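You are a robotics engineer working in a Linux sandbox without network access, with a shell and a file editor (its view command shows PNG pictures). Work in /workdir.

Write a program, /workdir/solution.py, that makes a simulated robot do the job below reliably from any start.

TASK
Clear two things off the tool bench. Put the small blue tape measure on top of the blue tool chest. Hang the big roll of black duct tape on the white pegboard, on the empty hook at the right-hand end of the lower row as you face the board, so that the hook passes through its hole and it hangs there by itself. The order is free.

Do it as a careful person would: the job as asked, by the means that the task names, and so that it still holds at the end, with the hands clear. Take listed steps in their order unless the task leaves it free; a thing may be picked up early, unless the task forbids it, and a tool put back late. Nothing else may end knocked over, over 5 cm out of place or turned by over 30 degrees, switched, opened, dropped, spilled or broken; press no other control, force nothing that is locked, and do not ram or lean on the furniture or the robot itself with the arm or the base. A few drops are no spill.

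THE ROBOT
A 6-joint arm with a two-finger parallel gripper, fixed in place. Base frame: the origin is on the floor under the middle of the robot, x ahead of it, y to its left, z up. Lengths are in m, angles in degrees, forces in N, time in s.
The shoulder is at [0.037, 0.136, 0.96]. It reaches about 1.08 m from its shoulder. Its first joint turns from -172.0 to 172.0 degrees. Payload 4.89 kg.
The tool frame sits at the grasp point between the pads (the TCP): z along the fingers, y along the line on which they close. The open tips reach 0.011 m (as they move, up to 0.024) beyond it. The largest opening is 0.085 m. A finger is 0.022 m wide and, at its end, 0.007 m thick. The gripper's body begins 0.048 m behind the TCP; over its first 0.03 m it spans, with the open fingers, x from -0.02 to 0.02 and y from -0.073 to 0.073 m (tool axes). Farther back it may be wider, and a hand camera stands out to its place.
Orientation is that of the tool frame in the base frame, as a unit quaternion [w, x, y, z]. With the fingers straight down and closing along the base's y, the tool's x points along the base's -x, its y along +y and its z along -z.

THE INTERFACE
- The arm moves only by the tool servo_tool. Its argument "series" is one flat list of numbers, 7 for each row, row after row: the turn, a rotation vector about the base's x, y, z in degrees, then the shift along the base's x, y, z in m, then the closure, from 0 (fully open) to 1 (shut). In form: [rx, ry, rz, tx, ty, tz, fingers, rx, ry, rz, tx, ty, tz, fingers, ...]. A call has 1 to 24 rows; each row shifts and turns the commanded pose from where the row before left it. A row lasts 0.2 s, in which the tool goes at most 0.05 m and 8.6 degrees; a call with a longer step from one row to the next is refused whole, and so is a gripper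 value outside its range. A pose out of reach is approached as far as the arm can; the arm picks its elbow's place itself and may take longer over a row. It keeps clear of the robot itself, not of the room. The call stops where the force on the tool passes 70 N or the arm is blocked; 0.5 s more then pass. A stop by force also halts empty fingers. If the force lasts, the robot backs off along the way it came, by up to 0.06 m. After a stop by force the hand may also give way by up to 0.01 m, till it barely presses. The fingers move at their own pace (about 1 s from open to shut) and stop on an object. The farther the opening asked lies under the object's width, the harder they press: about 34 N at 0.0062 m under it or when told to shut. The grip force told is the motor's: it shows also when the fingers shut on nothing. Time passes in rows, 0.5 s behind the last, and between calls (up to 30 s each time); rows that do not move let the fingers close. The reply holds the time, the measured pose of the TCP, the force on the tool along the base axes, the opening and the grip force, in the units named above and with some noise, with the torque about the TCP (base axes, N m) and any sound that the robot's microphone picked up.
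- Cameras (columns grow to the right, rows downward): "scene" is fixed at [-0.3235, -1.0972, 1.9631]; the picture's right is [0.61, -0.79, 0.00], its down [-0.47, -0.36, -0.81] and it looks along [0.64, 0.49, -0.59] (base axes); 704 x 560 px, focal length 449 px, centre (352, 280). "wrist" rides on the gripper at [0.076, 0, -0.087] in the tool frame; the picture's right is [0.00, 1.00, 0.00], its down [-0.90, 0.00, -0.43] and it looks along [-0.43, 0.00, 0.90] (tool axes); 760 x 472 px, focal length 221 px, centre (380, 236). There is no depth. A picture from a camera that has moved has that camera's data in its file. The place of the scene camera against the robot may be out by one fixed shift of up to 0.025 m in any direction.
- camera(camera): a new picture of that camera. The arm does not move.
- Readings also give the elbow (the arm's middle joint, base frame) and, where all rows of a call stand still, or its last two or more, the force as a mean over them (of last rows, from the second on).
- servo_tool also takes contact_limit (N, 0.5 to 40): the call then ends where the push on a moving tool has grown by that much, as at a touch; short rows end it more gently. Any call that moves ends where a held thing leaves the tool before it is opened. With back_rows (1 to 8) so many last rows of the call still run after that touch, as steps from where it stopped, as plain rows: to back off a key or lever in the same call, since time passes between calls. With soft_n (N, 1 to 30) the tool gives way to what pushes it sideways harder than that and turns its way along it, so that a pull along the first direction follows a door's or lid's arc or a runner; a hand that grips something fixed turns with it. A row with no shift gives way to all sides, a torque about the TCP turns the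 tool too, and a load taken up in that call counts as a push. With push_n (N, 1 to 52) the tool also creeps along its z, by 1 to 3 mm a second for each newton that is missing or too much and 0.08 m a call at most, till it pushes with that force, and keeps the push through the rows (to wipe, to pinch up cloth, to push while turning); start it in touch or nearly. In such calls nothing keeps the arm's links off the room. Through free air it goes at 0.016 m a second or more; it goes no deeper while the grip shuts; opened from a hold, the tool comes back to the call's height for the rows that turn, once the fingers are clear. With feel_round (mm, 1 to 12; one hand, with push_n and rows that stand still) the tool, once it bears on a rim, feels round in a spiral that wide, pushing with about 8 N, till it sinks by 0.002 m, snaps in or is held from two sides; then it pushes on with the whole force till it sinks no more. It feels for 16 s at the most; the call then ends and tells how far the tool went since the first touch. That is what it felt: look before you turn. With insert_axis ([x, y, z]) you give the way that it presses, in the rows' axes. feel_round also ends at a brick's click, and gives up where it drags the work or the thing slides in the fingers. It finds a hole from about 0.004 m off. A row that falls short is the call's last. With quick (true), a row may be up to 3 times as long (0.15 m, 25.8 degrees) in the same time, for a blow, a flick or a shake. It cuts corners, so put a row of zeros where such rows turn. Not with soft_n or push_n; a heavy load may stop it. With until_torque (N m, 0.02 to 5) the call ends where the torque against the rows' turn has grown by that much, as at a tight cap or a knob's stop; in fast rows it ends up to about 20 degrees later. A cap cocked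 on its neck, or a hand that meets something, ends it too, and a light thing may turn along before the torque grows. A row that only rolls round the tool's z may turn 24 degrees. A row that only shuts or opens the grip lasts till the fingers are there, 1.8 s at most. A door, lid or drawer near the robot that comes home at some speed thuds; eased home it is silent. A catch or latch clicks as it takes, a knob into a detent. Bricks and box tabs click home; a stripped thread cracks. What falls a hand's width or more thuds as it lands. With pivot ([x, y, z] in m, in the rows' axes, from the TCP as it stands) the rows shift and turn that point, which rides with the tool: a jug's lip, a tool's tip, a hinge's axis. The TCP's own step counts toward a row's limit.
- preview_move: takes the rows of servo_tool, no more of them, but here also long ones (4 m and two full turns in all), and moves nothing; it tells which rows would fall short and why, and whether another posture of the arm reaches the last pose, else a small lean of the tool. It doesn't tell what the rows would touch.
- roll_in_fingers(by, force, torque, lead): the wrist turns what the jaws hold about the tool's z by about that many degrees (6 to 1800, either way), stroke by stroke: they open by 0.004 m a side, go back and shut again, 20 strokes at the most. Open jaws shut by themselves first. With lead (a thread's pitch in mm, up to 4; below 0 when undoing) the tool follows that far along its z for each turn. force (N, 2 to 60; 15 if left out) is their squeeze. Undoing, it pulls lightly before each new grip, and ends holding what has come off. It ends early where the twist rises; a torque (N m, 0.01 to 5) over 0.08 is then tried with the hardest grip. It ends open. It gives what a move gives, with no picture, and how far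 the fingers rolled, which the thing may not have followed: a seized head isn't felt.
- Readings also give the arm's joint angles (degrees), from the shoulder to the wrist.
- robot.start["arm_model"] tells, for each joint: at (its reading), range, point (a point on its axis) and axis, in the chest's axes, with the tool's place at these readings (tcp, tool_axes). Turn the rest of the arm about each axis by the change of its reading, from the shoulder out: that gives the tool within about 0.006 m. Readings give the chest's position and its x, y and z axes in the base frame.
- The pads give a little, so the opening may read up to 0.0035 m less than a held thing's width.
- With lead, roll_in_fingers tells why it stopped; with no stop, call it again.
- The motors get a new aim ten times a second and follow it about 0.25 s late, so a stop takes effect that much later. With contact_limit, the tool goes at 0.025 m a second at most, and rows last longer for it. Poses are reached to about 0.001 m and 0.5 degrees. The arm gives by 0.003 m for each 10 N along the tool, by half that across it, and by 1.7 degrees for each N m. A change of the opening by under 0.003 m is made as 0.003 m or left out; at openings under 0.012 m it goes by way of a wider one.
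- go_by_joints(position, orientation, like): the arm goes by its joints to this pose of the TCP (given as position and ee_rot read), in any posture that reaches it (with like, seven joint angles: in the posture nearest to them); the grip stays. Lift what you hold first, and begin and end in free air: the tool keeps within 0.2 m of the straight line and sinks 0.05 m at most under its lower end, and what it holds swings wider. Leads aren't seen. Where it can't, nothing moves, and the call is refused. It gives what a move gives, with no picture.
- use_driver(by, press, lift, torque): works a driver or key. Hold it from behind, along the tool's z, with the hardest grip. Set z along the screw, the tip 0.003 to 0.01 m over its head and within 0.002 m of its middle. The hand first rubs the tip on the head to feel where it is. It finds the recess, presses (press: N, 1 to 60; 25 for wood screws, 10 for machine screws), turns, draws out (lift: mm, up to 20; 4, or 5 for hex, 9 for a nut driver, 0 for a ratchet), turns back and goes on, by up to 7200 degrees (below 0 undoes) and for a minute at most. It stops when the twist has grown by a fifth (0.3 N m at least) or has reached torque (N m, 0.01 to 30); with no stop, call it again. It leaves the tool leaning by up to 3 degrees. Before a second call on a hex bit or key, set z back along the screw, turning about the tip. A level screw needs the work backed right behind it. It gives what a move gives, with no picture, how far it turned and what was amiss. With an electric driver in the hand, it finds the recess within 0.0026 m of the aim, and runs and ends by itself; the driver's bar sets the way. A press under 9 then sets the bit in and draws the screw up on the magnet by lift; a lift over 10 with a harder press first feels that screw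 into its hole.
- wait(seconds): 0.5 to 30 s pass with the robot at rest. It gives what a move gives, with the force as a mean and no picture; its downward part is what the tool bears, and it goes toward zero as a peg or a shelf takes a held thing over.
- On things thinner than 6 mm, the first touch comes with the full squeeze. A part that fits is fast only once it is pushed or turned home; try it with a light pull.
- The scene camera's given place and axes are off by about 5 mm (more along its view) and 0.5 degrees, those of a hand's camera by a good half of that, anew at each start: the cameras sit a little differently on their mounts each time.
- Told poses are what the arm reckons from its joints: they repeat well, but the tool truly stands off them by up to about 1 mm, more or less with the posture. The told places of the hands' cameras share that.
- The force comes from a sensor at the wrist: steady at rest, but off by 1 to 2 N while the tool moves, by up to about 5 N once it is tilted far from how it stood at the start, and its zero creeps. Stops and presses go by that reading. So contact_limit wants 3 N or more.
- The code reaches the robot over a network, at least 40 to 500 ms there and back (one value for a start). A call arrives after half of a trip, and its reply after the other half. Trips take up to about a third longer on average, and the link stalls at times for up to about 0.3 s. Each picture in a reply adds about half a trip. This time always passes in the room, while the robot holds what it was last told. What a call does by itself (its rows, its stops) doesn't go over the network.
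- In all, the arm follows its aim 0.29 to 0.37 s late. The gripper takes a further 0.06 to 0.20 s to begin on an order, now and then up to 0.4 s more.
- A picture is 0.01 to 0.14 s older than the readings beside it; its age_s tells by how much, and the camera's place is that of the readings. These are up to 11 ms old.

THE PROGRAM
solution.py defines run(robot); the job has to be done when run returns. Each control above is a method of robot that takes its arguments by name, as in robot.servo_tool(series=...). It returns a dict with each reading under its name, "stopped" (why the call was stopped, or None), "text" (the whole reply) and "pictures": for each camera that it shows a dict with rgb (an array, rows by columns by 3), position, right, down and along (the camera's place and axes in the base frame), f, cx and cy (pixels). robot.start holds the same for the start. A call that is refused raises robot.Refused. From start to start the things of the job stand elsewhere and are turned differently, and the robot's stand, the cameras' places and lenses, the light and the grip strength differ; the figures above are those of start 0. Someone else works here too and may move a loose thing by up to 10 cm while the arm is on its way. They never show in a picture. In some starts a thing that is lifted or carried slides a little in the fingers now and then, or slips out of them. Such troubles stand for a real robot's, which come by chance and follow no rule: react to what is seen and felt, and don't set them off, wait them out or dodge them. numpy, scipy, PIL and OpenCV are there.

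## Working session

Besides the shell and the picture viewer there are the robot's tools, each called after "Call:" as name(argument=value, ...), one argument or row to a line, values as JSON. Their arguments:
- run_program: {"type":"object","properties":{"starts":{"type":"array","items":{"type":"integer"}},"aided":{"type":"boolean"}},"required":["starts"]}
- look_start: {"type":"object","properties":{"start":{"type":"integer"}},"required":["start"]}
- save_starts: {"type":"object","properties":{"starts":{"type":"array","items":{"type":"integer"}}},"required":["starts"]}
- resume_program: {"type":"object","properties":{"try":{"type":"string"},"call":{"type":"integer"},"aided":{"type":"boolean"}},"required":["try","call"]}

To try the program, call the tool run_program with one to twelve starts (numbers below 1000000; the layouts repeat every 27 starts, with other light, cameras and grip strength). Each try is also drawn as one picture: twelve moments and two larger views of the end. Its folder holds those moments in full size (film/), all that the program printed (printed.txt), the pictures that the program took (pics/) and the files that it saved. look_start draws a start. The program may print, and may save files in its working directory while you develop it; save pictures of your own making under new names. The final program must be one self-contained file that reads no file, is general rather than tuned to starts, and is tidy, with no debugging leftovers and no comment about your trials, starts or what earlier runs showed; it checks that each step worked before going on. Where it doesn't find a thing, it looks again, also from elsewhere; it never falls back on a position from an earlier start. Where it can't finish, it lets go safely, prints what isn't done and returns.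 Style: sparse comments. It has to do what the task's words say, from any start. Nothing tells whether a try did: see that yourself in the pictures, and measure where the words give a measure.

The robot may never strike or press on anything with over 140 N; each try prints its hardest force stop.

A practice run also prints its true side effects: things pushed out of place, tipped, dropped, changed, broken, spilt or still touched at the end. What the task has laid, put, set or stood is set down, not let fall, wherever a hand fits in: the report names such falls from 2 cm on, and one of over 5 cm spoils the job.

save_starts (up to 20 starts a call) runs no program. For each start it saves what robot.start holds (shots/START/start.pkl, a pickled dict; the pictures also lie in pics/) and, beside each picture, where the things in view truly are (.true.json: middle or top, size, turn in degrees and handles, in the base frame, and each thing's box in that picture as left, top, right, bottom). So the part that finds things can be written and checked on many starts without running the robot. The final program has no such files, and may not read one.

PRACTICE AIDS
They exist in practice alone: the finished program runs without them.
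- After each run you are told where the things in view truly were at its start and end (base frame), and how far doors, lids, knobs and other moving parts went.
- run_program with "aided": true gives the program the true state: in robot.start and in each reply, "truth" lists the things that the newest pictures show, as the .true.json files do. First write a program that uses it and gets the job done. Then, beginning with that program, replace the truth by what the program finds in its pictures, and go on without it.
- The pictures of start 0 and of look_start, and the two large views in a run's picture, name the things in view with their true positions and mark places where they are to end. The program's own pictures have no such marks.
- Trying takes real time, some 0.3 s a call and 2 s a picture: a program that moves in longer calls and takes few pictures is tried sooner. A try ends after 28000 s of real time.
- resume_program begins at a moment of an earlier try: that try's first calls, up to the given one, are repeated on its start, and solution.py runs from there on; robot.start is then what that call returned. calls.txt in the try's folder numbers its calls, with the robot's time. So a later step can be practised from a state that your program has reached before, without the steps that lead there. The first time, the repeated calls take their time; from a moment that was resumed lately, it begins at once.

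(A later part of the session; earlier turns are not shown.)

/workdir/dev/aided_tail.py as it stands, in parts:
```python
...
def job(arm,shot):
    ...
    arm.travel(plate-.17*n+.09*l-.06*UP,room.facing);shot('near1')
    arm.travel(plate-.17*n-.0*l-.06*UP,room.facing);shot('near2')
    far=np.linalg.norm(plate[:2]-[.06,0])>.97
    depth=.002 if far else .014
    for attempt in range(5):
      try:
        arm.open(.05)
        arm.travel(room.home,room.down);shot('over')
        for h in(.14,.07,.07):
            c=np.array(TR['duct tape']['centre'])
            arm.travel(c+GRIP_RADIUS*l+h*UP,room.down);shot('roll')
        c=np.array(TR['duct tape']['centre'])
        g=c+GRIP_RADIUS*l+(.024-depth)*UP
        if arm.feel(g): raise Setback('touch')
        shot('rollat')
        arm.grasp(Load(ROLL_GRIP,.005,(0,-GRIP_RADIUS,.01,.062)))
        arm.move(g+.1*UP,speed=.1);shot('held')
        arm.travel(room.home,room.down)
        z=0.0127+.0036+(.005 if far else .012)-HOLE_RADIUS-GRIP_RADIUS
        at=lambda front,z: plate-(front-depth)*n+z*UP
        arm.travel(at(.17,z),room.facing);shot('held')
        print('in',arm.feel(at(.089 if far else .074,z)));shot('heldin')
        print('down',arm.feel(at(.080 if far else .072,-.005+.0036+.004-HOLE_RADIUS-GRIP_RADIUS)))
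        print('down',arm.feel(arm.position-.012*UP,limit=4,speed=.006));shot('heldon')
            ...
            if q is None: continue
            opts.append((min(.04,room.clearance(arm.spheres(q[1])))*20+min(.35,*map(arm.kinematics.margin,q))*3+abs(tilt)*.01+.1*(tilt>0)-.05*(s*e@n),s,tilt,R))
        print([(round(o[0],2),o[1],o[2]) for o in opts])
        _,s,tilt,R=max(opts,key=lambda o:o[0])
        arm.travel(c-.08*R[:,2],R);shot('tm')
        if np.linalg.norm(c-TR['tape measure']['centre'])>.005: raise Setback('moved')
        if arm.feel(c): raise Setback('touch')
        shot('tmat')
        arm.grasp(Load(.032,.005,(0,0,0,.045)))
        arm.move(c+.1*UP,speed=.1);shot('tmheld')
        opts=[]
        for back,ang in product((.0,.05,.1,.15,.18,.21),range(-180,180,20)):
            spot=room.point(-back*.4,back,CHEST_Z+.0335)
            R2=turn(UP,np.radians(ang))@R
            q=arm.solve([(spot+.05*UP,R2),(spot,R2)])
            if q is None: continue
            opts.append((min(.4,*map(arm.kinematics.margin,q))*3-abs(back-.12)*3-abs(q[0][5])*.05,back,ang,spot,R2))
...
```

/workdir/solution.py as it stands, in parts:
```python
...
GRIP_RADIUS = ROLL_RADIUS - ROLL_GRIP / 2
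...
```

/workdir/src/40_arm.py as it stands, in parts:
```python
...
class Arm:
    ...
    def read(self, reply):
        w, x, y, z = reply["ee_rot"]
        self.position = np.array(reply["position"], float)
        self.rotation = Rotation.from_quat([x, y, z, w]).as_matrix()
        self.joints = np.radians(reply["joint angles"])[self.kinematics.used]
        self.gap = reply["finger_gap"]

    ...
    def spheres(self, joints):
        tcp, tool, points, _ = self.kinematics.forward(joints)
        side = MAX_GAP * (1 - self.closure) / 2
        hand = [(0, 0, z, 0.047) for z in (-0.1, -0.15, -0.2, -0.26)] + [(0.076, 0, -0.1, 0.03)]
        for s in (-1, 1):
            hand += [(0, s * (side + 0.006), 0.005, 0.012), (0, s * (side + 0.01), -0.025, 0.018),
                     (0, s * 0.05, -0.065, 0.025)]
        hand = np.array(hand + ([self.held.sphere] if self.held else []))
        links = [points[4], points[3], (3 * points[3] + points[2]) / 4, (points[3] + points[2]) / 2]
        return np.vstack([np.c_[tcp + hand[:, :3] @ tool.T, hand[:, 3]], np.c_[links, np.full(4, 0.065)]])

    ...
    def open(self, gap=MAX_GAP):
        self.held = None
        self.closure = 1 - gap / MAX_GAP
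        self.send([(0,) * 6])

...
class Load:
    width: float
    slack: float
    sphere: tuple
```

View /workdir/runs/006_start0/film.png

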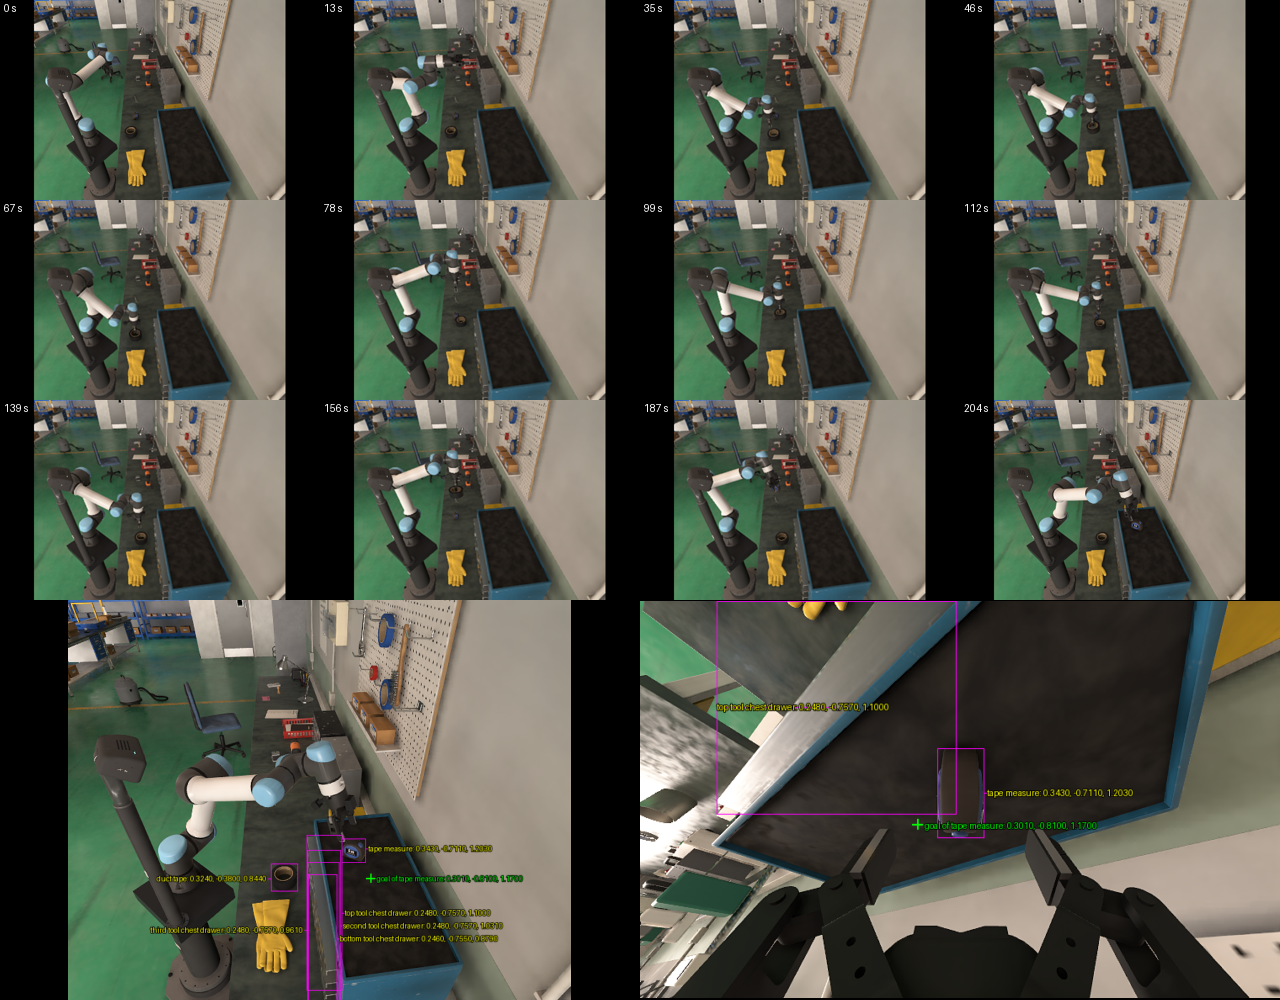

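```bash
cd /workdir; python3 - <<'E'
s=open('src/40_arm.py').read()
s=s.replace("hand = np.array(hand + ([self.held.sphere] if self.held else []))","hand = np.array(hand + (self.held.spheres if self.held else []))")
s=s.replace("    sphere: tuple","    spheres: list")
open('src/40_arm.py','w').write(s)
s=open('dev/aided_tail.py').read()
s=s.replace("(0,-GRIP_RADIUS,.01,.062)","[(.033*np.cos(a),.033*np.sin(a)-GRIP_RADIUS,.01,.03) for a in np.arange(6)*np.pi/3]").replace("(0,0,0,.045)","[(0,0,0,.045)]")
s=s.replace("for h in(.14,.07,.07):","for h in(.14,.075,.075,.075):")
open('dev/aided_tail.py','w').write(s)
E
cat src/*.py dev/aided_tail.py > solution.py
```

```text
(no output)
```

Call:
run_program(
  starts=[1,2,4,10,12,14,17,19],
  aided=true,
)

```text
start 1: the program ran to its end; ended at 229 s after 132 calls; force stops 0; side effects: none; picture: runs/007_start1/film.png
truly, at the start (base frame, m): tape measure middle [0.712, -0.113, 0.853], turned 60.0 degrees; tool chest top top [0.371, -0.739, 1.17], turned -135.0 degrees; duct tape middle [0.389, -0.177, 0.844], turned 45.0 degrees; bottom right pegboard hook top [0.674, -0.629, 1.603], turned -135.0 degrees
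truly, at the end (base frame, m): tape measure middle [0.413, -0.64, 1.203], turned 110.0 degrees; tool chest top top [0.371, -0.739, 1.17], turned -135.0 degrees; duct tape middle [0.68, -0.636, 1.567], turned 59.0 degrees; bottom right pegboard hook top [0.674, -0.629, 1.603], turned -135.0 degrees; top tool chest drawer middle [0.319, -0.686, 1.1], slid to 0.0 (shut 0.0, open 0.215); second tool chest drawer middle [0.319, -0.686, 1.031], slid to 0.0 (shut 0.0, open 0.215); third tool chest drawer middle [0.319, -0.686, 0.961], slid to 0.0 (shut 0.0, open 0.215); bottom tool chest drawer middle [0.316, -0.684, 0.879], slid to 0.0 (shut 0.0, open 0.215)
truly, parts that move: battery charger amps knob turns from 0 (shut) to 270 (open) degrees: 0 at the start, 0 to 0 on the way, 0 at the end; battery charger volts knob turns from 0 (shut) to 270 (open) degrees: 0 at the start, 0 to 0 on the way, 0 at the end; second right seal cabinet drawer slides from 0 (shut) to 125 (open) mm: 0 at the start, 0 to 0 on the way, 0 at the end; top right seal cabinet drawer slides from 0 (shut) to 125 (open) mm: 0 at the start, 0 to 0 on the way, 0 at the end; third right seal cabinet drawer slides from 0 (shut) to 125 (open) mm: 0 at the start, 0 to 0 on the way, 0 at the end; second third seal cabinet drawer slides from 0 (shut) to 125 (open) mm: 0 at the start, 0 to 0 on the way, 0 at the end; top third seal cabinet drawer slides from 0 (shut) to 125 (open) mm: 0 at the start, 0 to 0 on the way, 0 at the end; third third seal cabinet drawer slides from 0 (shut) to 125 (open) mm: 0 at the start, 0 to 0 on the way, 0 at the end
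.4, 30.7, 0.0, 71.0, 101.4, 90.1, 34.5]   
shot tm [('duct tape', [0.68, -0.636, 1.567], 59.0, 87), ('tape measure', [0.743, -0.066, 0.853], 70.0, 1)]
192.8 [0.7206, -0.0453, 1.0026] F [0.0, 0.0, 0.0] gap 0.0853 [-15.6, 23.5, 0.0, 82.2, 106.1, 90.0, 29.3]   
shot tm [('duct tape', [0.68, -0.636, 1.567], 59.0, 87), ('tape measure', [0.743, -0.066, 0.853], 70.0, 1)]
[(np.float64(2.17), 1, 20), (np.float64(2.07), 1, 10), (np.float64(1.87), 1, 0), (np.float64(1.97), 1, -10), (np.float64(2.07), 1, -20), (np.float64(2.13), -1, 20), (np.float64(2.03), -1, 10), (np.float64(1.83), -1, 0), (np.float64(1.93), -1, -10), (np.float64(2.03), -1, -20)]
196.5 [0.7526, -0.04, 0.9282] F [0.3, 0.5, -0.3] gap 0.0853 [-7.8, 35.2, 0.0, 76.3, 107.0, 109.1, 103.1]   
shot tm [('duct tape', [0.68, -0.636, 1.567], 59.0, 87), ('tape measure', [0.743, -0.066, 0.853], 70.0, 1)]
201.6 [0.743, -0.066, 0.8536] F [-0.1, 0.8, -0.3] gap 0.0853 [-10.0, 38.5, 0.0, 83.0, 117.8, 109.3, 100.8]   
shot tmat [('duct tape', [0.68, -0.636, 1.567], 59.0, 87), ('tape measure', [0.743, -0.066, 0.853], 70.0, 1)]
204.2 [0.743, -0.0658, 0.8536] F [-0.1, 1.0, -0.3] gap 0.0336 [-10.0, 38.5, 0.0, 82.9, 117.7, 109.2, 100.8]   
206.7 [0.7428, -0.0661, 0.9526] F [0.5, 0.5, -3.8] gap 0.0336 [-10.0, 32.6, 0.0, 76.9, 105.8, 109.3, 100.7]   
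shot tmheld [('duct tape', [0.68, -0.636, 1.567], 59.0, 87), ('tape measure', [0.743, -0.066, 0.953], 70.0, 0)]
spot 0.1 40
212.9 [0.4986, -0.1869, 1.28] F [1.1, 0.8, -3.4] gap 0.0336 [-33.2, -9.7, 0.0, 84.8, 91.3, 102.1, 35.3]   
217.6 [0.4133, -0.6399, 1.2532] F [0.7, 1.0, -3.2] gap 0.0336 [-71.9, 22.1, 0.0, 54.2, 96.5, 89.4, -2.0]   
shot tmheld [('duct tape', [0.68, -0.636, 1.567], 59.0, 87), ('tape measure', [0.413, -0.64, 1.253], 110.0, 1)]
221.2 [0.4138, -0.6403, 1.209] F [0.4, 0.5, -2.5] gap 0.0336 [-71.8, 21.0, 0.0, 62.4, 103.5, 89.4, -2.0]   
down False
223.6 [0.4135, -0.6397, 1.2036] F [0.1, 0.8, -2.1] gap 0.0336 [-71.8, 20.8, 0.0, 63.4, 104.2, 89.4, -2.0] stopped in row 8: the force on the tool changed by as much as was aske  
down True
shot tmon [('duct tape', [0.68, -0.636, 1.567], 59.0, 87), ('tape measure', [0.413, -0.64, 1.204], 110.0, 1)]
225.8 [0.4135, -0.6397, 1.2033] F [0.3, 0.5, -0.3] gap 0.0853 [-71.8, 20.8, 0.0, 63.5, 104.5, 89.4, -2.0]   
228.4 [0.4037, -0.6144, 1.279] F [0.4, 0.3, -1.0] gap 0.0853 [-72.0, 18.8, 0.0, 55.0, 93.9, 89.4, -2.1]   
shot tmleft [('duct tape', [0.68, -0.636, 1.567], 59.0, 87), ('tape measure', [0.413, -0.64, 1.203], 110.0, 1)]

start 2: the program crashed; ended at 9 s after 5 calls; force stops 0; side effects: none; picture: runs/007_start2/film.png
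truly, at the start (base frame, m): tape measure middle [0.33, -0.115, 0.853], turned 36.0 degrees; tool chest top top [0.265, -0.845, 1.17], turned -135.0 degrees; duct tape middle [0.283, -0.283, 0.844], turned 45.0 degrees; bottom right pegboard hook top [0.568, -0.735, 1.603], turned -135.0 degrees
truly, at the end (base frame, m): tape measure middle [0.33, -0.115, 0.853], turned 36.0 degrees; tool chest top top [0.265, -0.845, 1.17], turned -135.0 degrees; duct tape middle [0.283, -0.283, 0.844], turned 45.0 degrees; bottom right pegboard hook top [0.568, -0.735, 1.603], turned -135.0 degrees; parts box middle [0.723, -0.595, 1.438], turned -137.0 degrees
3.8 [0.3915, -0.2933, 1.2797] F [1.4, 0.7, -0.3] gap 0.0853 [-59.1, -6.1, 0.0, 75.3, 69.3, 90.0, -14.1]   
shot over [('duct tape', [0.283, -0.283, 0.844], 45.0, 0), ('tape measure', [0.33, -0.115, 0.853], 36.0, 1)]
7.0 [0.2862, -0.4704, 1.4197] F [-0.6, -0.2, 0.7] gap 0.0853 [-86.8, -1.2, 0.0, 56.4, 73.8, 74.3, -39.3]   
shot chest [('duct tape', [0.283, -0.283, 0.844], 45.0, 0), ('tape measure', [0.33, -0.115, 0.853], 36.0, 1)]
8.9 [0.3127, -0.4561, 1.4454] F [-1.4, -0.2, -0.3] gap 0.0853 [-86.6, -6.6, 0.0, 63.1, 83.9, 68.0, -36.2]   
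Traceback (most recent call last):
  File "solution.py", line 337, in run
    try: job(arm,shot)
         ~~~^^^^^^^^^^
  File "solution.py", line 347, in job
    arm.travel(room.point(-.2,.46,1.58),level);shot('far0')
    ~~~~~~~~~~^^^^^^^^^^^^^^^^^^^^^^^^^^^^^^^^
  File "solution.py", line 294, in travel
    raise Setback("the arm fell short")
<run_path>.Setback: the arm fell short

start 4: the program ran to its end; ended at 236 s after 119 calls; force stops 0; side effects: none; picture: runs/007_start4/film.png
truly, at the start (base frame, m): tape measure middle [0.417, 0.437, 0.853], turned 28.0 degrees; tool chest top top [0.785, -0.36, 1.17], turned -90.0 degrees; duct tape middle [0.4, 0.05, 0.844], turned 90.0 degrees; bottom right pegboard hook top [0.921, -0.068, 1.603], turned -90.0 degrees; battery charger amps knob middle [0.731, 0.108, 0.898], turned to 0.0 degrees (shut 0.0, open 270.0); battery charger volts knob middle [0.731, 0.193, 0.898], turned to 0.0 degrees (shut 0.0, open 270.0); battery charger middle [0.821, 0.15, 0.905], turned -90.0 degrees
truly, at the end (base frame, m): tape measure middle [0.745, -0.259, 1.203], turned -32.0 degrees; tool chest top top [0.785, -0.36, 1.17], turned -90.0 degrees; duct tape middle [0.931, -0.069, 1.567], turned 104.0 degrees; bottom right pegboard hook top [0.921, -0.068, 1.603], turned -90.0 degrees; top tool chest drawer middle [0.711, -0.36, 1.1], slid to 0.0 (shut 0.0, open 0.215); second tool chest drawer middle [0.711, -0.36, 1.031], slid to 0.0 (shut 0.0, open 0.215); third tool chest drawer middle [0.711, -0.36, 0.961], slid to 0.0 (shut 0.0, open 0.215); bottom tool chest drawer middle [0.707, -0.36, 0.879], slid to 0.0 (shut 0.0, open 0.215)
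truly, parts that move: battery charger amps knob turns from 0 (shut) to 270 (open) degrees: 0 at the start, 0 to 0 on the way, 0 at the end; battery charger volts knob turns from 0 (shut) to 270 (open) degrees: 0 at the start, 0 to 0 on the way, 0 at the end; battery charger power button slides from 0 (shut) to 2 (open) mm: -0 at the start, -0 to -0 on the way, -0 at the end; bottom right seal cabinet drawer slides from 0 (shut) to 125 (open) mm: 0 at the start, 0 to 0 on the way, 0 at the end; third right seal cabinet drawer slides from 0 (shut) to 125 (open) mm: 0 at the start, 0 to 0 on the way, 0 at the end; bottom third seal cabinet drawer slides from 0 (shut) to 125 (open) mm: 0 at the start, 0 to 0 on the way, 0 at the end; third third seal cabinet drawer slides from 0 (shut) to 125 (open) mm: 0 at the start, 0 to 0 on the way, 0 at the end; second right seal cabinet drawer slides from 0 (shut) to 125 (open) mm: 0 at the start, 0 to 0 on the way, 0 at the end
.0, 93.1, 108.4, 89.6, 44.3]   
shot tm [('duct tape', [0.931, -0.069, 1.567], 104.0, 87), ('tape measure', [0.413, 0.435, 0.853], 28.0, 1)]
195.2 [0.3827, 0.4348, 1.003] F [0.1, -0.4, -0.2] gap 0.0851 [39.2, 7.8, 0.0, 102.5, 110.2, 90.2, 39.2]   
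shot tm [('duct tape', [0.931, -0.069, 1.567], 104.0, 87), ('tape measure', [0.413, 0.435, 0.853], 28.0, 1)]
[(np.float64(1.17), 1, 20), (np.float64(1.12), 1, 10), (np.float64(0.97), 1, 0), (np.float64(1.1), 1, -10), (np.float64(1.22), 1, -20), (np.float64(2.19), -1, 20), (np.float64(2.09), -1, 10), (np.float64(1.89), -1, 0), (np.float64(1.99), -1, -10), (np.float64(2.09), -1, -20)]
198.8 [0.3892, 0.4227, 0.9281] F [0.3, -0.4, -0.4] gap 0.0851 [39.3, 7.2, 0.0, 124.2, 150.9, 93.7, 11.1]   
shot tm [('duct tape', [0.931, -0.069, 1.567], 104.0, 87), ('tape measure', [0.413, 0.435, 0.853], 28.0, 1)]
204.4 [0.4131, 0.4354, 0.8532] F [-0.3, -0.1, -0.3] gap 0.0851 [38.7, 19.0, 0.0, 124.3, 162.9, 93.5, 10.5]   
shot tmat [('duct tape', [0.931, -0.069, 1.567], 104.0, 87), ('tape measure', [0.413, 0.435, 0.853], 28.0, 1)]
207.7 [0.4131, 0.4354, 0.8534] F [-0.2, -0.2, -0.1] gap 0.0329 [38.6, 19.0, 0.0, 124.3, 162.9, 93.4, 10.2]   
210.4 [0.4129, 0.4353, 0.9531] F [-0.3, -0.8, -3.3] gap 0.0329 [38.6, 7.8, 0.0, 118.8, 146.2, 93.4, 10.2]   
shot tmheld [('duct tape', [0.931, -0.069, 1.567], 104.0, 87), ('tape measure', [0.413, 0.435, 0.953], 28.0, 1)]
spot 0.1 -60
217.7 [0.4848, 0.1194, 1.2794] F [-0.4, 0.6, -3.2] gap 0.0329 [4.7, -14.4, 0.0, 88.5, 90.3, 101.9, 34.9]   
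222.5 [0.7455, -0.2598, 1.2536] F [-0.4, 0.4, -3.4] gap 0.0329 [-31.1, 22.7, 0.0, 53.4, 96.1, 90.4, 0.7]   
shot tmheld [('duct tape', [0.931, -0.069, 1.567], 104.0, 87), ('tape measure', [0.746, -0.259, 1.254], -32.0, 0)]
226.7 [0.7454, -0.2599, 1.2097] F [-0.4, 0.2, -3.2] gap 0.0329 [-31.2, 21.4, 0.0, 61.7, 103.1, 90.4, 0.6]   
down False
229.3 [0.7453, -0.2594, 1.2037] F [-0.2, 0.4, -2.6] gap 0.0329 [-31.2, 21.3, 0.0, 62.7, 104.0, 90.4, 0.6] stopped in row 8: the force on the tool changed by as much as was aske  
down True
shot tmon [('duct tape', [0.931, -0.069, 1.567], 104.0, 87), ('tape measure', [0.745, -0.259, 1.204], -32.0, 0)]
231.9 [0.7453, -0.2594, 1.2036] F [0.0, 0.3, -0.9] gap 0.0851 [-31.1, 21.2, 0.0, 62.9, 104.2, 90.4, 0.6]   
234.8 [0.7219, -0.245, 1.2783] F [-0.2, 0.1, -0.8] gap 0.0851 [-31.1, 19.3, 0.0, 54.4, 93.8, 90.4, 0.7]   
shot tmleft [('duct tape', [0.931, -0.069, 1.567], 104.0, 87), ('tape measure', [0.745, -0.259, 1.203], -32.0, 1)]

start 10: the program ran to its end; ended at 129 s after 69 calls; force stops 0; side effects: none; picture: runs/007_start10/film.png
truly, at the start (base frame, m): tape measure middle [0.367, -0.105, 0.853], turned 69.0 degrees; tool chest top top [0.301, -0.81, 1.17], turned -135.0 degrees; duct tape middle [0.318, -0.247, 0.844], turned 45.0 degrees; bottom right pegboard hook top [0.603, -0.7, 1.603], turned -135.0 degrees
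truly, at the end (base frame, m): tape measure middle [0.344, -0.71, 1.203], turned -71.0 degrees; tool chest top top [0.301, -0.81, 1.17], turned -135.0 degrees; duct tape middle [0.609, -0.707, 1.567], turned 78.0 degrees; bottom right pegboard hook top [0.603, -0.7, 1.603], turned -135.0 degrees; top tool chest drawer middle [0.248, -0.757, 1.1], slid to 0.0 (shut 0.0, open 0.215); second tool chest drawer middle [0.248, -0.757, 1.031], slid to 0.0 (shut 0.0, open 0.215); third tool chest drawer middle [0.248, -0.757, 0.961], slid to 0.0 (shut 0.0, open 0.215); bottom tool chest drawer middle [0.246, -0.755, 0.879], slid to 0.0 (shut 0.0, open 0.215)
truly, parts that move: battery charger amps knob turns from 0 (shut) to 270 (open) degrees: 0 at the start, 0 to 0 on the way, 0 at the end; battery charger volts knob turns from 0 (shut) to 270 (open) degrees: 0 at the start, 0 to 0 on the way, 0 at the end; battery charger power button slides from 0 (shut) to 2 (open) mm: -0 at the start, -0 to -0 on the way, -0 at the end; top tool chest drawer slides from 0 (shut) to 215 (open) mm: 0 at the start, 0 to 0 on the way, 0 at the end; second tool chest drawer slides from 0 (shut) to 215 (open) mm: 0 at the start, 0 to 0 on the way, 0 at the end; third tool chest drawer slides from 0 (shut) to 215 (open) mm: 0 at the start, 0 to 0 on the way, 0 at the end; bottom tool chest drawer slides from 0 (shut) to 215 (open) mm: 0 at the start, 0 to 0 on the way, 0 at the end
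53], 69.0, 1)]
88.5 [0.3457, -0.0843, 1.0029] F [0.0, 0.9, 0.2] gap 0.0851 [-43.4, -31.0, 0.0, 132.7, 101.8, 89.8, 1.6]   
shot tm [('duct tape', [0.609, -0.707, 1.567], 78.0, 87), ('tape measure', [0.367, -0.105, 0.853], 69.0, 1)]
[(np.float64(2.06), 1, 20), (np.float64(1.93), 1, 10), (np.float64(1.74), 1, 0), (np.float64(1.87), 1, -10), (np.float64(2.03), 1, -20), (np.float64(2.09), -1, 20), (np.float64(1.93), -1, 10), (np.float64(1.7), -1, 0), (np.float64(1.79), -1, -10), (np.float64(1.92), -1, -20)]
93.2 [0.3576, -0.1306, 0.9285] F [-0.3, 0.3, -0.1] gap 0.0851 [-61.0, -18.2, 0.0, 136.4, 105.3, 74.9, -131.8]   
shot tm [('duct tape', [0.609, -0.707, 1.567], 78.0, 87), ('tape measure', [0.367, -0.105, 0.853], 69.0, 1)]
98.5 [0.3672, -0.1049, 0.8539] F [0.2, 0.5, 0.7] gap 0.0851 [-57.1, -9.9, 0.0, 144.8, 123.2, 74.0, -127.7]   
shot tmat [('duct tape', [0.609, -0.707, 1.567], 78.0, 87), ('tape measure', [0.367, -0.105, 0.853], 69.0, 1)]
100.9 [0.3671, -0.1049, 0.8539] F [-0.2, 0.8, 1.2] gap 0.0328 [-57.0, -9.9, 0.0, 144.8, 123.0, 74.1, -127.7]   
103.4 [0.3669, -0.105, 0.9527] F [-0.7, 0.4, -2.4] gap 0.0328 [-57.1, -21.5, 0.0, 134.7, 101.4, 74.0, -127.7]   
shot tmheld [('duct tape', [0.609, -0.707, 1.567], 78.0, 87), ('tape measure', [0.367, -0.105, 0.952], 69.0, 0)]
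spot 0.1 -140
111.1 [0.4268, -0.2539, 1.2685] F [-0.7, -0.7, -3.0] gap 0.0328 [-48.8, -16.4, 0.0, 92.2, 94.8, 95.9, 16.5]   
112.3 [0.4289, -0.259, 1.2801] F [-0.1, -0.2, -2.8] gap 0.0328 [-48.2, -14.9, 0.0, 89.3, 92.8, 97.6, 21.5]   
117.0 [0.3443, -0.712, 1.2523] F [-0.1, -0.4, -2.5] gap 0.0328 [-79.2, 28.3, 0.0, 45.0, 93.0, 87.2, -7.8]   
shot tmheld [('duct tape', [0.609, -0.707, 1.567], 78.0, 87), ('tape measure', [0.345, -0.711, 1.253], -71.0, 0)]
120.7 [0.3432, -0.7112, 1.2094] F [-0.7, -0.3, -2.3] gap 0.0328 [-79.3, 26.4, 0.0, 54.3, 100.4, 87.2, -7.9]   
down False
123.2 [0.3434, -0.711, 1.2036] F [0.9, 0.5, -1.8] gap 0.0328 [-79.3, 26.3, 0.0, 55.4, 101.3, 87.2, -7.9] stopped in row 9: the force on the tool changed by as much as was aske  
down True
shot tmon [('duct tape', [0.609, -0.707, 1.567], 78.0, 87), ('tape measure', [0.344, -0.71, 1.203], -71.0, 0)]
125.5 [0.3434, -0.7111, 1.2034] F [-0.4, -0.4, 0.1] gap 0.0851 [-79.2, 26.2, 0.0, 55.6, 101.6, 87.2, -7.9]   
128.2 [0.3345, -0.685, 1.2788] F [-0.7, -0.9, 0.1] gap 0.0851 [-79.6, 24.5, 0.0, 46.8, 91.0, 87.1, -8.2]   
shot tmleft [('duct tape', [0.609, -0.707, 1.567], 78.0, 87), ('tape measure', [0.344, -0.71, 1.203], -71.0, 1)]

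start 12: the program ran to its end; ended at 136 s after 68 calls; force stops 0; side effects: none; picture: runs/007_start12/film.png
truly, at the start (base frame, m): tape measure middle [0.563, 0.032, 0.853], turned 17.0 degrees; tool chest top top [0.785, -0.36, 1.17], turned -90.0 degrees; duct tape middle [0.4, 0.05, 0.844], turned 90.0 degrees; bottom right pegboard hook top [0.921, -0.068, 1.603], turned -90.0 degrees; battery charger amps knob middle [0.731, 0.108, 0.898], turned to 0.0 degrees (shut 0.0, open 270.0); battery charger volts knob middle [0.731, 0.193, 0.898], turned to 0.0 degrees (shut 0.0, open 270.0)
truly, at the end (base frame, m): tape measure middle [0.746, -0.262, 1.203], turned -23.0 degrees; tool chest top top [0.785, -0.36, 1.17], turned -90.0 degrees; duct tape middle [0.936, -0.069, 1.566], turned 105.0 degrees; bottom right pegboard hook top [0.921, -0.068, 1.603], turned -90.0 degrees; top tool chest drawer middle [0.711, -0.36, 1.1], slid to 0.0 (shut 0.0, open 0.215); second tool chest drawer middle [0.711, -0.36, 1.031], slid to 0.0 (shut 0.0, open 0.215); third tool chest drawer middle [0.711, -0.36, 0.961], slid to 0.0 (shut 0.0, open 0.215); bottom tool chest drawer middle [0.707, -0.36, 0.879], slid to 0.0 (shut 0.0, open 0.215)
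truly, parts that move: battery charger amps knob turns from 0 (shut) to 270 (open) degrees: 0 at the start, 0 to 0 on the way, 0 at the end; battery charger volts knob turns from 0 (shut) to 270 (open) degrees: 0 at the start, 0 to 0 on the way, 0 at the end; battery charger power button slides from 0 (shut) to 2 (open) mm: -0 at the start, -0 to -0 on the way, -0 at the end; second tool chest drawer slides from 0 (shut) to 215 (open) mm: 0 at the start, 0 to 0 on the way, 0 at the end; third tool chest drawer slides from 0 (shut) to 215 (open) mm: 0 at the start, 0 to 0 on the way, 0 at the end; top tool chest drawer slides from 0 (shut) to 215 (open) mm: 0 at the start, 0 to 0 on the way, 0 at the end; bottom tool chest drawer slides from 0 (shut) to 215 (open) mm: 0 at the start, 0 to 0 on the way, 0 at the end
.0, 90.1, -3.7]   
shot tm [('duct tape', [0.936, -0.069, 1.566], 105.0, 87), ('tape measure', [0.563, 0.032, 0.853], 17.0, 1)]
97.0 [0.5332, 0.032, 1.003] F [-0.7, 0.3, 0.6] gap 0.0851 [-12.7, -1.6, 0.0, 112.6, 111.1, 89.7, -12.6]   
shot tm [('duct tape', [0.936, -0.069, 1.566], 105.0, 87), ('tape measure', [0.563, 0.032, 0.853], 17.0, 1)]
[(np.float64(1.48), 1, 20), (np.float64(1.76), 1, 10), (np.float64(1.62), 1, 0), (np.float64(1.82), 1, -10), (np.float64(1.99), 1, -20), (np.float64(2.19), -1, 20), (np.float64(2.02), -1, 10), (np.float64(1.72), -1, 0), (np.float64(1.76), -1, -10), (np.float64(1.62), -1, -20)]
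100.3 [0.5369, 0.0241, 0.9284] F [0.2, -0.3, 2.3] gap 0.0851 [-19.6, -2.4, 0.0, 133.3, 147.3, 78.4, -35.1]   
shot tm [('duct tape', [0.936, -0.069, 1.566], 105.0, 87), ('tape measure', [0.563, 0.032, 0.853], 17.0, 1)]
106.0 [0.5624, 0.0323, 0.8538] F [-1.0, -0.8, 1.5] gap 0.0851 [-17.3, 11.6, 0.0, 134.2, 162.6, 79.0, -32.8]   
shot tmat [('duct tape', [0.936, -0.069, 1.566], 105.0, 87), ('tape measure', [0.563, 0.032, 0.853], 17.0, 1)]
109.2 [0.5622, 0.0324, 0.8532] F [-0.3, 0.0, 1.7] gap 0.0331 [-17.3, 11.6, 0.0, 134.3, 162.7, 78.9, -32.8]   
111.9 [0.5635, 0.0319, 0.9531] F [-0.1, 0.6, -2.6] gap 0.0331 [-17.3, -1.1, 0.0, 127.7, 143.3, 79.0, -32.9]   
shot tmheld [('duct tape', [0.936, -0.069, 1.566], 105.0, 87), ('tape measure', [0.564, 0.032, 0.953], 17.0, 0)]
spot 0.1 -40
118.0 [0.4849, 0.1193, 1.2793] F [-0.2, -0.3, -2.4] gap 0.0331 [2.8, -15.8, 0.0, 89.8, 92.0, 98.4, 24.5]   
123.0 [0.7456, -0.2602, 1.254] F [-0.9, -0.2, -1.5] gap 0.0331 [-32.4, 22.4, 0.0, 53.6, 95.8, 86.7, -8.8]   
shot tmheld [('duct tape', [0.936, -0.069, 1.566], 105.0, 87), ('tape measure', [0.747, -0.261, 1.254], -23.0, 0)]
127.1 [0.7454, -0.2602, 1.2097] F [-0.9, -0.4, -1.0] gap 0.0331 [-32.4, 21.1, 0.0, 62.0, 102.9, 86.7, -8.9]   
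down False
129.9 [0.7451, -0.2601, 1.2033] F [-0.8, 1.0, -0.5] gap 0.0331 [-32.5, 21.0, 0.0, 63.1, 103.8, 86.7, -8.9] stopped in row 9: the force on the tool changed by as much as was aske  
down True
shot tmon [('duct tape', [0.936, -0.069, 1.566], 105.0, 87), ('tape measure', [0.746, -0.262, 1.204], -23.0, 0)]
132.6 [0.7452, -0.2601, 1.2029] F [-0.8, 0.2, 2.1] gap 0.0849 [-32.4, 21.0, 0.0, 63.2, 104.0, 86.7, -8.9]   
135.4 [0.7206, -0.2498, 1.2783] F [-0.9, -0.6, 1.1] gap 0.0849 [-32.8, 19.0, 0.0, 54.7, 93.5, 86.5, -9.2]   
shot tmleft [('duct tape', [0.936, -0.069, 1.566], 105.0, 87), ('tape measure', [0.746, -0.262, 1.203], -23.0, 1)]

start 14: the program ran to its end; ended at 132 s after 68 calls; force stops 0; side effects: none; picture: runs/007_start14/film.png
truly, at the start (base frame, m): tape measure middle [0.373, -0.134, 0.853], turned -156.0 degrees; tool chest top top [0.301, -0.81, 1.17], turned -135.0 degrees; duct tape middle [0.318, -0.247, 0.844], turned 45.0 degrees; bottom right pegboard hook top [0.603, -0.7, 1.603], turned -135.0 degrees
truly, at the end (base frame, m): tape measure middle [0.344, -0.71, 1.203], turned -76.0 degrees; tool chest top top [0.301, -0.81, 1.17], turned -135.0 degrees; duct tape middle [0.609, -0.705, 1.568], turned 149.0 degrees; bottom right pegboard hook top [0.603, -0.7, 1.603], turned -135.0 degrees; top tool chest drawer middle [0.248, -0.757, 1.1], slid to 0.0 (shut 0.0, open 0.215); second tool chest drawer middle [0.248, -0.757, 1.031], slid to 0.0 (shut 0.0, open 0.215); third tool chest drawer middle [0.248, -0.757, 0.961], slid to 0.0 (shut 0.0, open 0.215); bottom tool chest drawer middle [0.246, -0.755, 0.879], slid to 0.0 (shut 0.0, open 0.215)
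truly, parts that move: battery charger amps knob turns from 0 (shut) to 270 (open) degrees: 0 at the start, 0 to 0 on the way, 0 at the end; battery charger volts knob turns from 0 (shut) to 270 (open) degrees: 0 at the start, 0 to 0 on the way, 0 at the end; top tool chest drawer slides from 0 (shut) to 215 (open) mm: 0 at the start, 0 to 0 on the way, 0 at the end; second tool chest drawer slides from 0 (shut) to 215 (open) mm: 0 at the start, 0 to 0 on the way, 0 at the end; third tool chest drawer slides from 0 (shut) to 215 (open) mm: 0 at the start, 0 to 0 on the way, 0 at the end; bottom tool chest drawer slides from 0 (shut) to 215 (open) mm: 0 at the start, 0 to 0 on the way, 0 at the end
06.5, 90.1, 12.0]   
shot tm [('duct tape', [0.609, -0.705, 1.568], 149.0, 87), ('tape measure', [0.373, -0.134, 0.853], -156.0, 1)]
93.0 [0.3521, -0.113, 1.003] F [1.4, 0.3, 0.6] gap 0.085 [-46.8, -28.1, 0.0, 131.4, 103.5, 89.6, -1.8]   
shot tm [('duct tape', [0.609, -0.705, 1.568], 149.0, 87), ('tape measure', [0.373, -0.134, 0.853], -156.0, 1)]
[(np.float64(1.72), 1, 20), (np.float64(1.83), 1, 10), (np.float64(1.85), 1, 0), (np.float64(1.97), 1, -10), (np.float64(2.07), 1, -20), (np.float64(2.13), -1, 20), (np.float64(2.03), -1, 10), (np.float64(1.81), -1, 0), (np.float64(1.69), -1, -10), (np.float64(1.59), -1, -20)]
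98.1 [0.3981, -0.1227, 0.9292] F [0.9, 0.4, 0.6] gap 0.085 [-30.8, -4.2, 0.0, 125.9, 110.1, 105.9, 126.8]   
shot tm [('duct tape', [0.609, -0.705, 1.568], 149.0, 87), ('tape measure', [0.373, -0.134, 0.853], -156.0, 1)]
103.5 [0.373, -0.1347, 0.853] F [1.1, 1.2, 1.0] gap 0.085 [-34.3, 1.4, 0.0, 135.3, 126.1, 106.5, 123.2]   
shot tmat [('duct tape', [0.609, -0.705, 1.568], 149.0, 87), ('tape measure', [0.373, -0.134, 0.853], -156.0, 1)]
106.3 [0.373, -0.1346, 0.853] F [1.2, 1.5, 1.4] gap 0.0331 [-34.3, 1.4, 0.0, 135.3, 126.1, 106.6, 123.2]   
109.1 [0.3723, -0.1344, 0.9524] F [0.6, 0.9, -2.7] gap 0.0331 [-34.3, -9.5, 0.0, 126.8, 106.7, 106.5, 123.2]   
shot tmheld [('duct tape', [0.609, -0.705, 1.568], 149.0, 87), ('tape measure', [0.373, -0.134, 0.953], -156.0, 0)]
spot 0.1 80
115.2 [0.4292, -0.2583, 1.2803] F [0.4, 1.1, -3.0] gap 0.0331 [-47.0, -14.2, 0.0, 88.6, 91.9, 99.6, 27.5]   
120.0 [0.3424, -0.7109, 1.2535] F [-0.6, 1.3, -2.8] gap 0.0331 [-78.7, 28.1, 0.0, 45.3, 93.4, 89.1, -2.5]   
shot tmheld [('duct tape', [0.609, -0.705, 1.568], 149.0, 87), ('tape measure', [0.343, -0.71, 1.254], -76.0, 0)]
123.8 [0.3439, -0.7113, 1.2093] F [0.2, 0.7, -2.2] gap 0.0331 [-78.6, 26.5, 0.0, 54.4, 100.8, 89.1, -2.4]   
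down False
126.4 [0.3432, -0.7107, 1.203] F [1.0, 1.5, -2.3] gap 0.0331 [-78.6, 26.2, 0.0, 55.6, 101.8, 89.1, -2.4] stopped in row 9: the force on the tool changed by as much as was aske  
down True
shot tmon [('duct tape', [0.609, -0.705, 1.568], 149.0, 87), ('tape measure', [0.344, -0.71, 1.204], -76.0, 0)]
128.8 [0.3432, -0.7107, 1.2029] F [0.8, 1.7, -0.1] gap 0.085 [-78.6, 26.2, 0.0, 55.8, 102.0, 89.1, -2.4]   
131.6 [0.3371, -0.6842, 1.2783] F [0.4, 1.3, -0.5] gap 0.085 [-78.7, 24.6, 0.0, 46.8, 91.4, 89.1, -2.5]   
shot tmleft [('duct tape', [0.609, -0.705, 1.568], 149.0, 87), ('tape measure', [0.344, -0.71, 1.203], -76.0, 1)]

start 17: the program ran to its end; ended at 112 s after 68 calls; force stops 0; side effects: none; picture: runs/007_start17/film.png
truly, at the start (base frame, m): tape measure middle [0.04, 0.552, 0.853], turned 45.0 degrees; tool chest top top [0.81, 0.301, 1.17], turned -45.0 degrees; duct tape middle [0.247, 0.318, 0.844], turned 135.0 degrees; bottom right pegboard hook top [0.7, 0.603, 1.603], turned -45.0 degrees; top tool chest drawer middle [0.757, 0.248, 1.1], slid to 0.0 (shut 0.0, open 0.215); second tool chest drawer middle [0.757, 0.248, 1.031], slid to 0.0 (shut 0.0, open 0.215); rubber gloves middle [0.531, 0.103, 0.828], turned -45.0 degrees; third tool chest drawer middle [0.757, 0.248, 0.961], slid to 0.0 (shut 0.0, open 0.215)
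truly, at the end (base frame, m): tape measure middle [0.712, 0.345, 1.203], turned 25.0 degrees; tool chest top top [0.81, 0.301, 1.17], turned -45.0 degrees; duct tape middle [0.706, 0.61, 1.568], turned -132.0 degrees; bottom right pegboard hook top [0.7, 0.603, 1.603], turned -45.0 degrees; top tool chest drawer middle [0.757, 0.248, 1.1], slid to 0.0 (shut 0.0, open 0.215); second tool chest drawer middle [0.757, 0.248, 1.031], slid to 0.0 (shut 0.0, open 0.215); third tool chest drawer middle [0.757, 0.248, 0.961], slid to 0.0 (shut 0.0, open 0.215); bottom tool chest drawer middle [0.755, 0.246, 0.879], slid to 0.0 (shut 0.0, open 0.215)
truly, parts that move: top tool chest drawer slides from 0 (shut) to 215 (open) mm: 0 at the start, 0 to 0 on the way, 0 at the end; second tool chest drawer slides from 0 (shut) to 215 (open) mm: 0 at the start, 0 to 0 on the way, 0 at the end; third tool chest drawer slides from 0 (shut) to 215 (open) mm: 0 at the start, 0 to 0 on the way, 0 at the end; battery charger amps knob turns from 0 (shut) to 270 (open) degrees: 0 at the start, 0 to 0 on the way, 0 at the end; battery charger volts knob turns from 0 (shut) to 270 (open) degrees: 0 at the start, 0 to 0 on the way, 0 at the end; battery charger power button slides from 0 (shut) to 2 (open) mm: -0 at the start, -0 to -0 on the way, -0 at the end; bottom right seal cabinet drawer slides from 0 (shut) to 125 (open) mm: 0 at the start, 0 to 0 on the way, 0 at the end; third right seal cabinet drawer slides from 0 (shut) to 125 (open) mm: 0 at the start, 0 to 0 on the way, 0 at the end
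F [-0.5, -0.3, 0.3] gap 0.0851 [85.6, 13.8, 0.0, 95.2, 109.0, 89.8, 40.8]   
shot tm [('duct tape', [0.706, 0.61, 1.568], -132.0, 87), ('tape measure', [0.04, 0.552, 0.853], 45.0, 1)]
78.9 [0.0191, 0.5308, 1.0026] F [-1.0, 0.2, -0.1] gap 0.0851 [79.7, 6.5, 0.0, 104.1, 110.7, 89.6, 34.9]   
shot tm [('duct tape', [0.706, 0.61, 1.568], -132.0, 87), ('tape measure', [0.04, 0.552, 0.853], 45.0, 1)]
[(np.float64(2.1), 1, 20), (np.float64(2.0), 1, 10), (np.float64(1.8), 1, 0), (np.float64(1.9), 1, -10), (np.float64(2.0), 1, -20), (np.float64(2.2), -1, 20), (np.float64(2.1), -1, 10), (np.float64(1.9), -1, 0), (np.float64(2.0), -1, -10), (np.float64(2.1), -1, -20)]
81.1 [0.0205, 0.5328, 0.929] F [-0.8, -0.3, -1.2] gap 0.0851 [85.9, 9.2, 0.0, 120.5, 145.1, 103.4, 38.9]   
shot tm [('duct tape', [0.706, 0.61, 1.568], -132.0, 87), ('tape measure', [0.04, 0.552, 0.853], 45.0, 1)]
85.9 [0.0396, 0.5516, 0.8523] F [0.4, 0.0, -0.5] gap 0.0851 [83.7, 19.7, 0.0, 122.2, 157.7, 102.8, 36.8]   
shot tmat [('duct tape', [0.706, 0.61, 1.568], -132.0, 87), ('tape measure', [0.04, 0.552, 0.853], 45.0, 1)]
88.9 [0.0397, 0.5516, 0.8524] F [0.3, -0.3, -0.5] gap 0.0331 [83.7, 19.6, 0.0, 122.2, 157.8, 102.7, 36.8]   
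91.6 [0.0402, 0.5521, 0.9529] F [-0.6, 0.2, -3.4] gap 0.0331 [83.7, 9.0, 0.0, 116.5, 141.3, 102.7, 36.8]   
shot tmheld [('duct tape', [0.706, 0.61, 1.568], -132.0, 87), ('tape measure', [0.04, 0.553, 0.954], 45.0, 0)]
spot 0.1 -20
97.2 [0.2585, 0.4288, 1.2809] F [0.0, 0.5, -3.9] gap 0.0331 [53.6, -11.4, 0.0, 86.4, 92.7, 99.4, 26.8]   
101.8 [0.7109, 0.3437, 1.2529] F [0.4, 0.3, -3.1] gap 0.0331 [16.4, 23.0, 0.0, 52.9, 95.5, 87.1, -8.1]   
shot tmheld [('duct tape', [0.706, 0.61, 1.568], -132.0, 87), ('tape measure', [0.712, 0.345, 1.254], 25.0, 1)]
105.0 [0.7113, 0.344, 1.21] F [0.7, 0.0, -2.8] gap 0.0331 [16.4, 21.8, 0.0, 60.9, 102.3, 87.1, -8.0]   
down False
107.6 [0.711, 0.3436, 1.2026] F [0.0, -0.2, -2.2] gap 0.0331 [16.4, 21.5, 0.0, 62.4, 103.6, 87.0, -8.0] stopped in row 10: the force on the tool changed by as much as was ask  
down True
shot tmon [('duct tape', [0.706, 0.61, 1.568], -132.0, 87), ('tape measure', [0.712, 0.345, 1.204], 25.0, 1)]
109.5 [0.7109, 0.3439, 1.202] F [0.5, 0.0, -0.8] gap 0.0851 [16.4, 21.5, 0.0, 62.6, 103.8, 87.0, -8.0]   
112.0 [0.6864, 0.3325, 1.2773] F [1.0, -0.3, -0.6] gap 0.0851 [16.0, 19.5, 0.0, 54.1, 93.3, 86.9, -8.4]   
shot tmleft [('duct tape', [0.706, 0.61, 1.568], -132.0, 87), ('tape measure', [0.712, 0.345, 1.203], 25.0, 1)]

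start 19: the program ran to its end; ended at 159 s after 104 calls; force stops 0; side effects: none; picture: runs/007_start19/film.png
truly, at the start (base frame, m): tape measure middle [0.626, -0.26, 0.853], turned 56.0 degrees; tool chest top top [0.336, -0.774, 1.17], turned -135.0 degrees; duct tape middle [0.354, -0.212, 0.844], turned 45.0 degrees; bottom right pegboard hook top [0.638, -0.664, 1.603], turned -135.0 degrees
truly, at the end (base frame, m): tape measure middle [0.377, -0.675, 1.203], turned 103.0 degrees; tool chest top top [0.336, -0.774, 1.17], turned -135.0 degrees; duct tape middle [0.645, -0.672, 1.567], turned 59.0 degrees; bottom right pegboard hook top [0.638, -0.664, 1.603], turned -135.0 degrees; top tool chest drawer middle [0.283, -0.722, 1.1], slid to 0.0 (shut 0.0, open 0.215); second tool chest drawer middle [0.283, -0.722, 1.031], slid to 0.0 (shut 0.0, open 0.215); third tool chest drawer middle [0.283, -0.722, 0.961], slid to 0.0 (shut 0.0, open 0.215); bottom tool chest drawer middle [0.281, -0.719, 0.879], slid to 0.0 (shut 0.0, open 0.215)
truly, parts that move: battery charger amps knob turns from 0 (shut) to 270 (open) degrees: 0 at the start, 0 to 0 on the way, 0 at the end; battery charger volts knob turns from 0 (shut) to 270 (open) degrees: 0 at the start, 0 to 0 on the way, 0 at the end; battery charger power button slides from 0 (shut) to 2 (open) mm: -0 at the start, -0 to -0 on the way, -0 at the end; second right seal cabinet drawer slides from 0 (shut) to 125 (open) mm: 0 at the start, 0 to 0 on the way, 0 at the end; top right seal cabinet drawer slides from 0 (shut) to 125 (open) mm: 0 at the start, 0 to 0 on the way, 0 at the end; third right seal cabinet drawer slides from 0 (shut) to 125 (open) mm: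 0 at the start, 0 to 0 on the way, 0 at the end; bottom right seal cabinet drawer slides from 0 (shut) to 125 (open) mm: 0 at the start, 0 to 0 on the way, 0 at the end; second third seal cabinet drawer slides from 0 (shut) to 125 (open) mm: 0 at the start, 0 to 0 on the way, 0 at the end
.4, 110.9, 90.0, 9.3]   
shot tm [('duct tape', [0.645, -0.672, 1.567], 59.0, 87), ('tape measure', [0.461, -0.214, 0.853], 103.0, 1)]
127.9 [0.4391, -0.1925, 1.0027] F [0.9, -0.2, 0.6] gap 0.0852 [-45.5, -8.8, 0.0, 119.0, 110.4, 89.8, -0.4]   
shot tm [('duct tape', [0.645, -0.672, 1.567], 59.0, 87), ('tape measure', [0.461, -0.214, 0.853], 103.0, 1)]
[(np.float64(2.19), 1, 20), (np.float64(2.09), 1, 10), (np.float64(1.89), 1, 0), (np.float64(1.99), 1, -10), (np.float64(2.09), 1, -20), (np.float64(2.06), -1, 20), (np.float64(2.01), -1, 10), (np.float64(1.81), -1, 0), (np.float64(1.91), -1, -10), (np.float64(2.01), -1, -20)]
130.4 [0.4554, -0.1872, 0.9281] F [0.0, -0.3, 1.0] gap 0.0852 [-35.8, -3.5, 0.0, 134.0, 145.5, 103.0, 39.4]   
shot tm [('duct tape', [0.645, -0.672, 1.567], 59.0, 87), ('tape measure', [0.461, -0.214, 0.853], 103.0, 1)]
135.0 [0.4614, -0.2142, 0.8537] F [0.0, 0.2, 1.5] gap 0.0852 [-38.6, 9.3, 0.0, 136.8, 161.7, 102.2, 36.6]   
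shot tmat [('duct tape', [0.645, -0.672, 1.567], 59.0, 87), ('tape measure', [0.461, -0.214, 0.853], 103.0, 1)]
137.0 [0.4614, -0.2142, 0.8537] F [-0.1, 0.3, 1.5] gap 0.0341 [-38.6, 9.3, 0.0, 136.8, 161.7, 102.2, 36.6]   
139.3 [0.4609, -0.2144, 0.9526] F [0.1, -0.2, -2.3] gap 0.0341 [-38.6, -4.1, 0.0, 130.1, 141.7, 102.2, 36.6]   
shot tmheld [('duct tape', [0.645, -0.672, 1.567], 59.0, 87), ('tape measure', [0.46, -0.215, 0.952], 103.0, 0)]
spot 0.1 0
144.2 [0.4631, -0.2218, 1.2796] F [0.6, -0.1, -1.7] gap 0.0341 [-39.3, -11.7, 0.0, 86.3, 90.4, 102.0, 35.9]   
148.7 [0.3784, -0.6751, 1.2542] F [-0.1, 0.5, -1.9] gap 0.0341 [-74.8, 24.8, 0.0, 50.3, 95.4, 91.0, 2.4]   
shot tmheld [('duct tape', [0.645, -0.672, 1.567], 59.0, 87), ('tape measure', [0.377, -0.675, 1.254], 103.0, 1)]
151.9 [0.3784, -0.675, 1.2095] F [0.3, 0.0, -1.2] gap 0.0335 [-74.7, 23.4, 0.0, 59.0, 102.7, 91.0, 2.4]   
down False
154.2 [0.3786, -0.675, 1.2041] F [0.2, 0.1, -0.8] gap 0.0335 [-74.7, 23.3, 0.0, 59.9, 103.5, 91.0, 2.4] stopped in row 8: the force on the tool changed by as much as was aske  
down True
shot tmon [('duct tape', [0.645, -0.672, 1.567], 59.0, 87), ('tape measure', [0.377, -0.675, 1.204], 103.0, 1)]
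155.9 [0.3786, -0.6751, 1.2044] F [0.2, 0.2, 1.2] gap 0.0852 [-74.7, 23.3, 0.0, 59.9, 103.5, 91.0, 2.4]   
158.4 [0.3724, -0.6487, 1.2786] F [0.2, -0.1, -0.1] gap 0.0852 [-74.7, 21.6, 0.0, 51.3, 93.1, 91.1, 2.5]   
shot tmleft [('duct tape', [0.645, -0.672, 1.567], 59.0, 87), ('tape measure', [0.377, -0.675, 1.203], 103.0, 1)]
```

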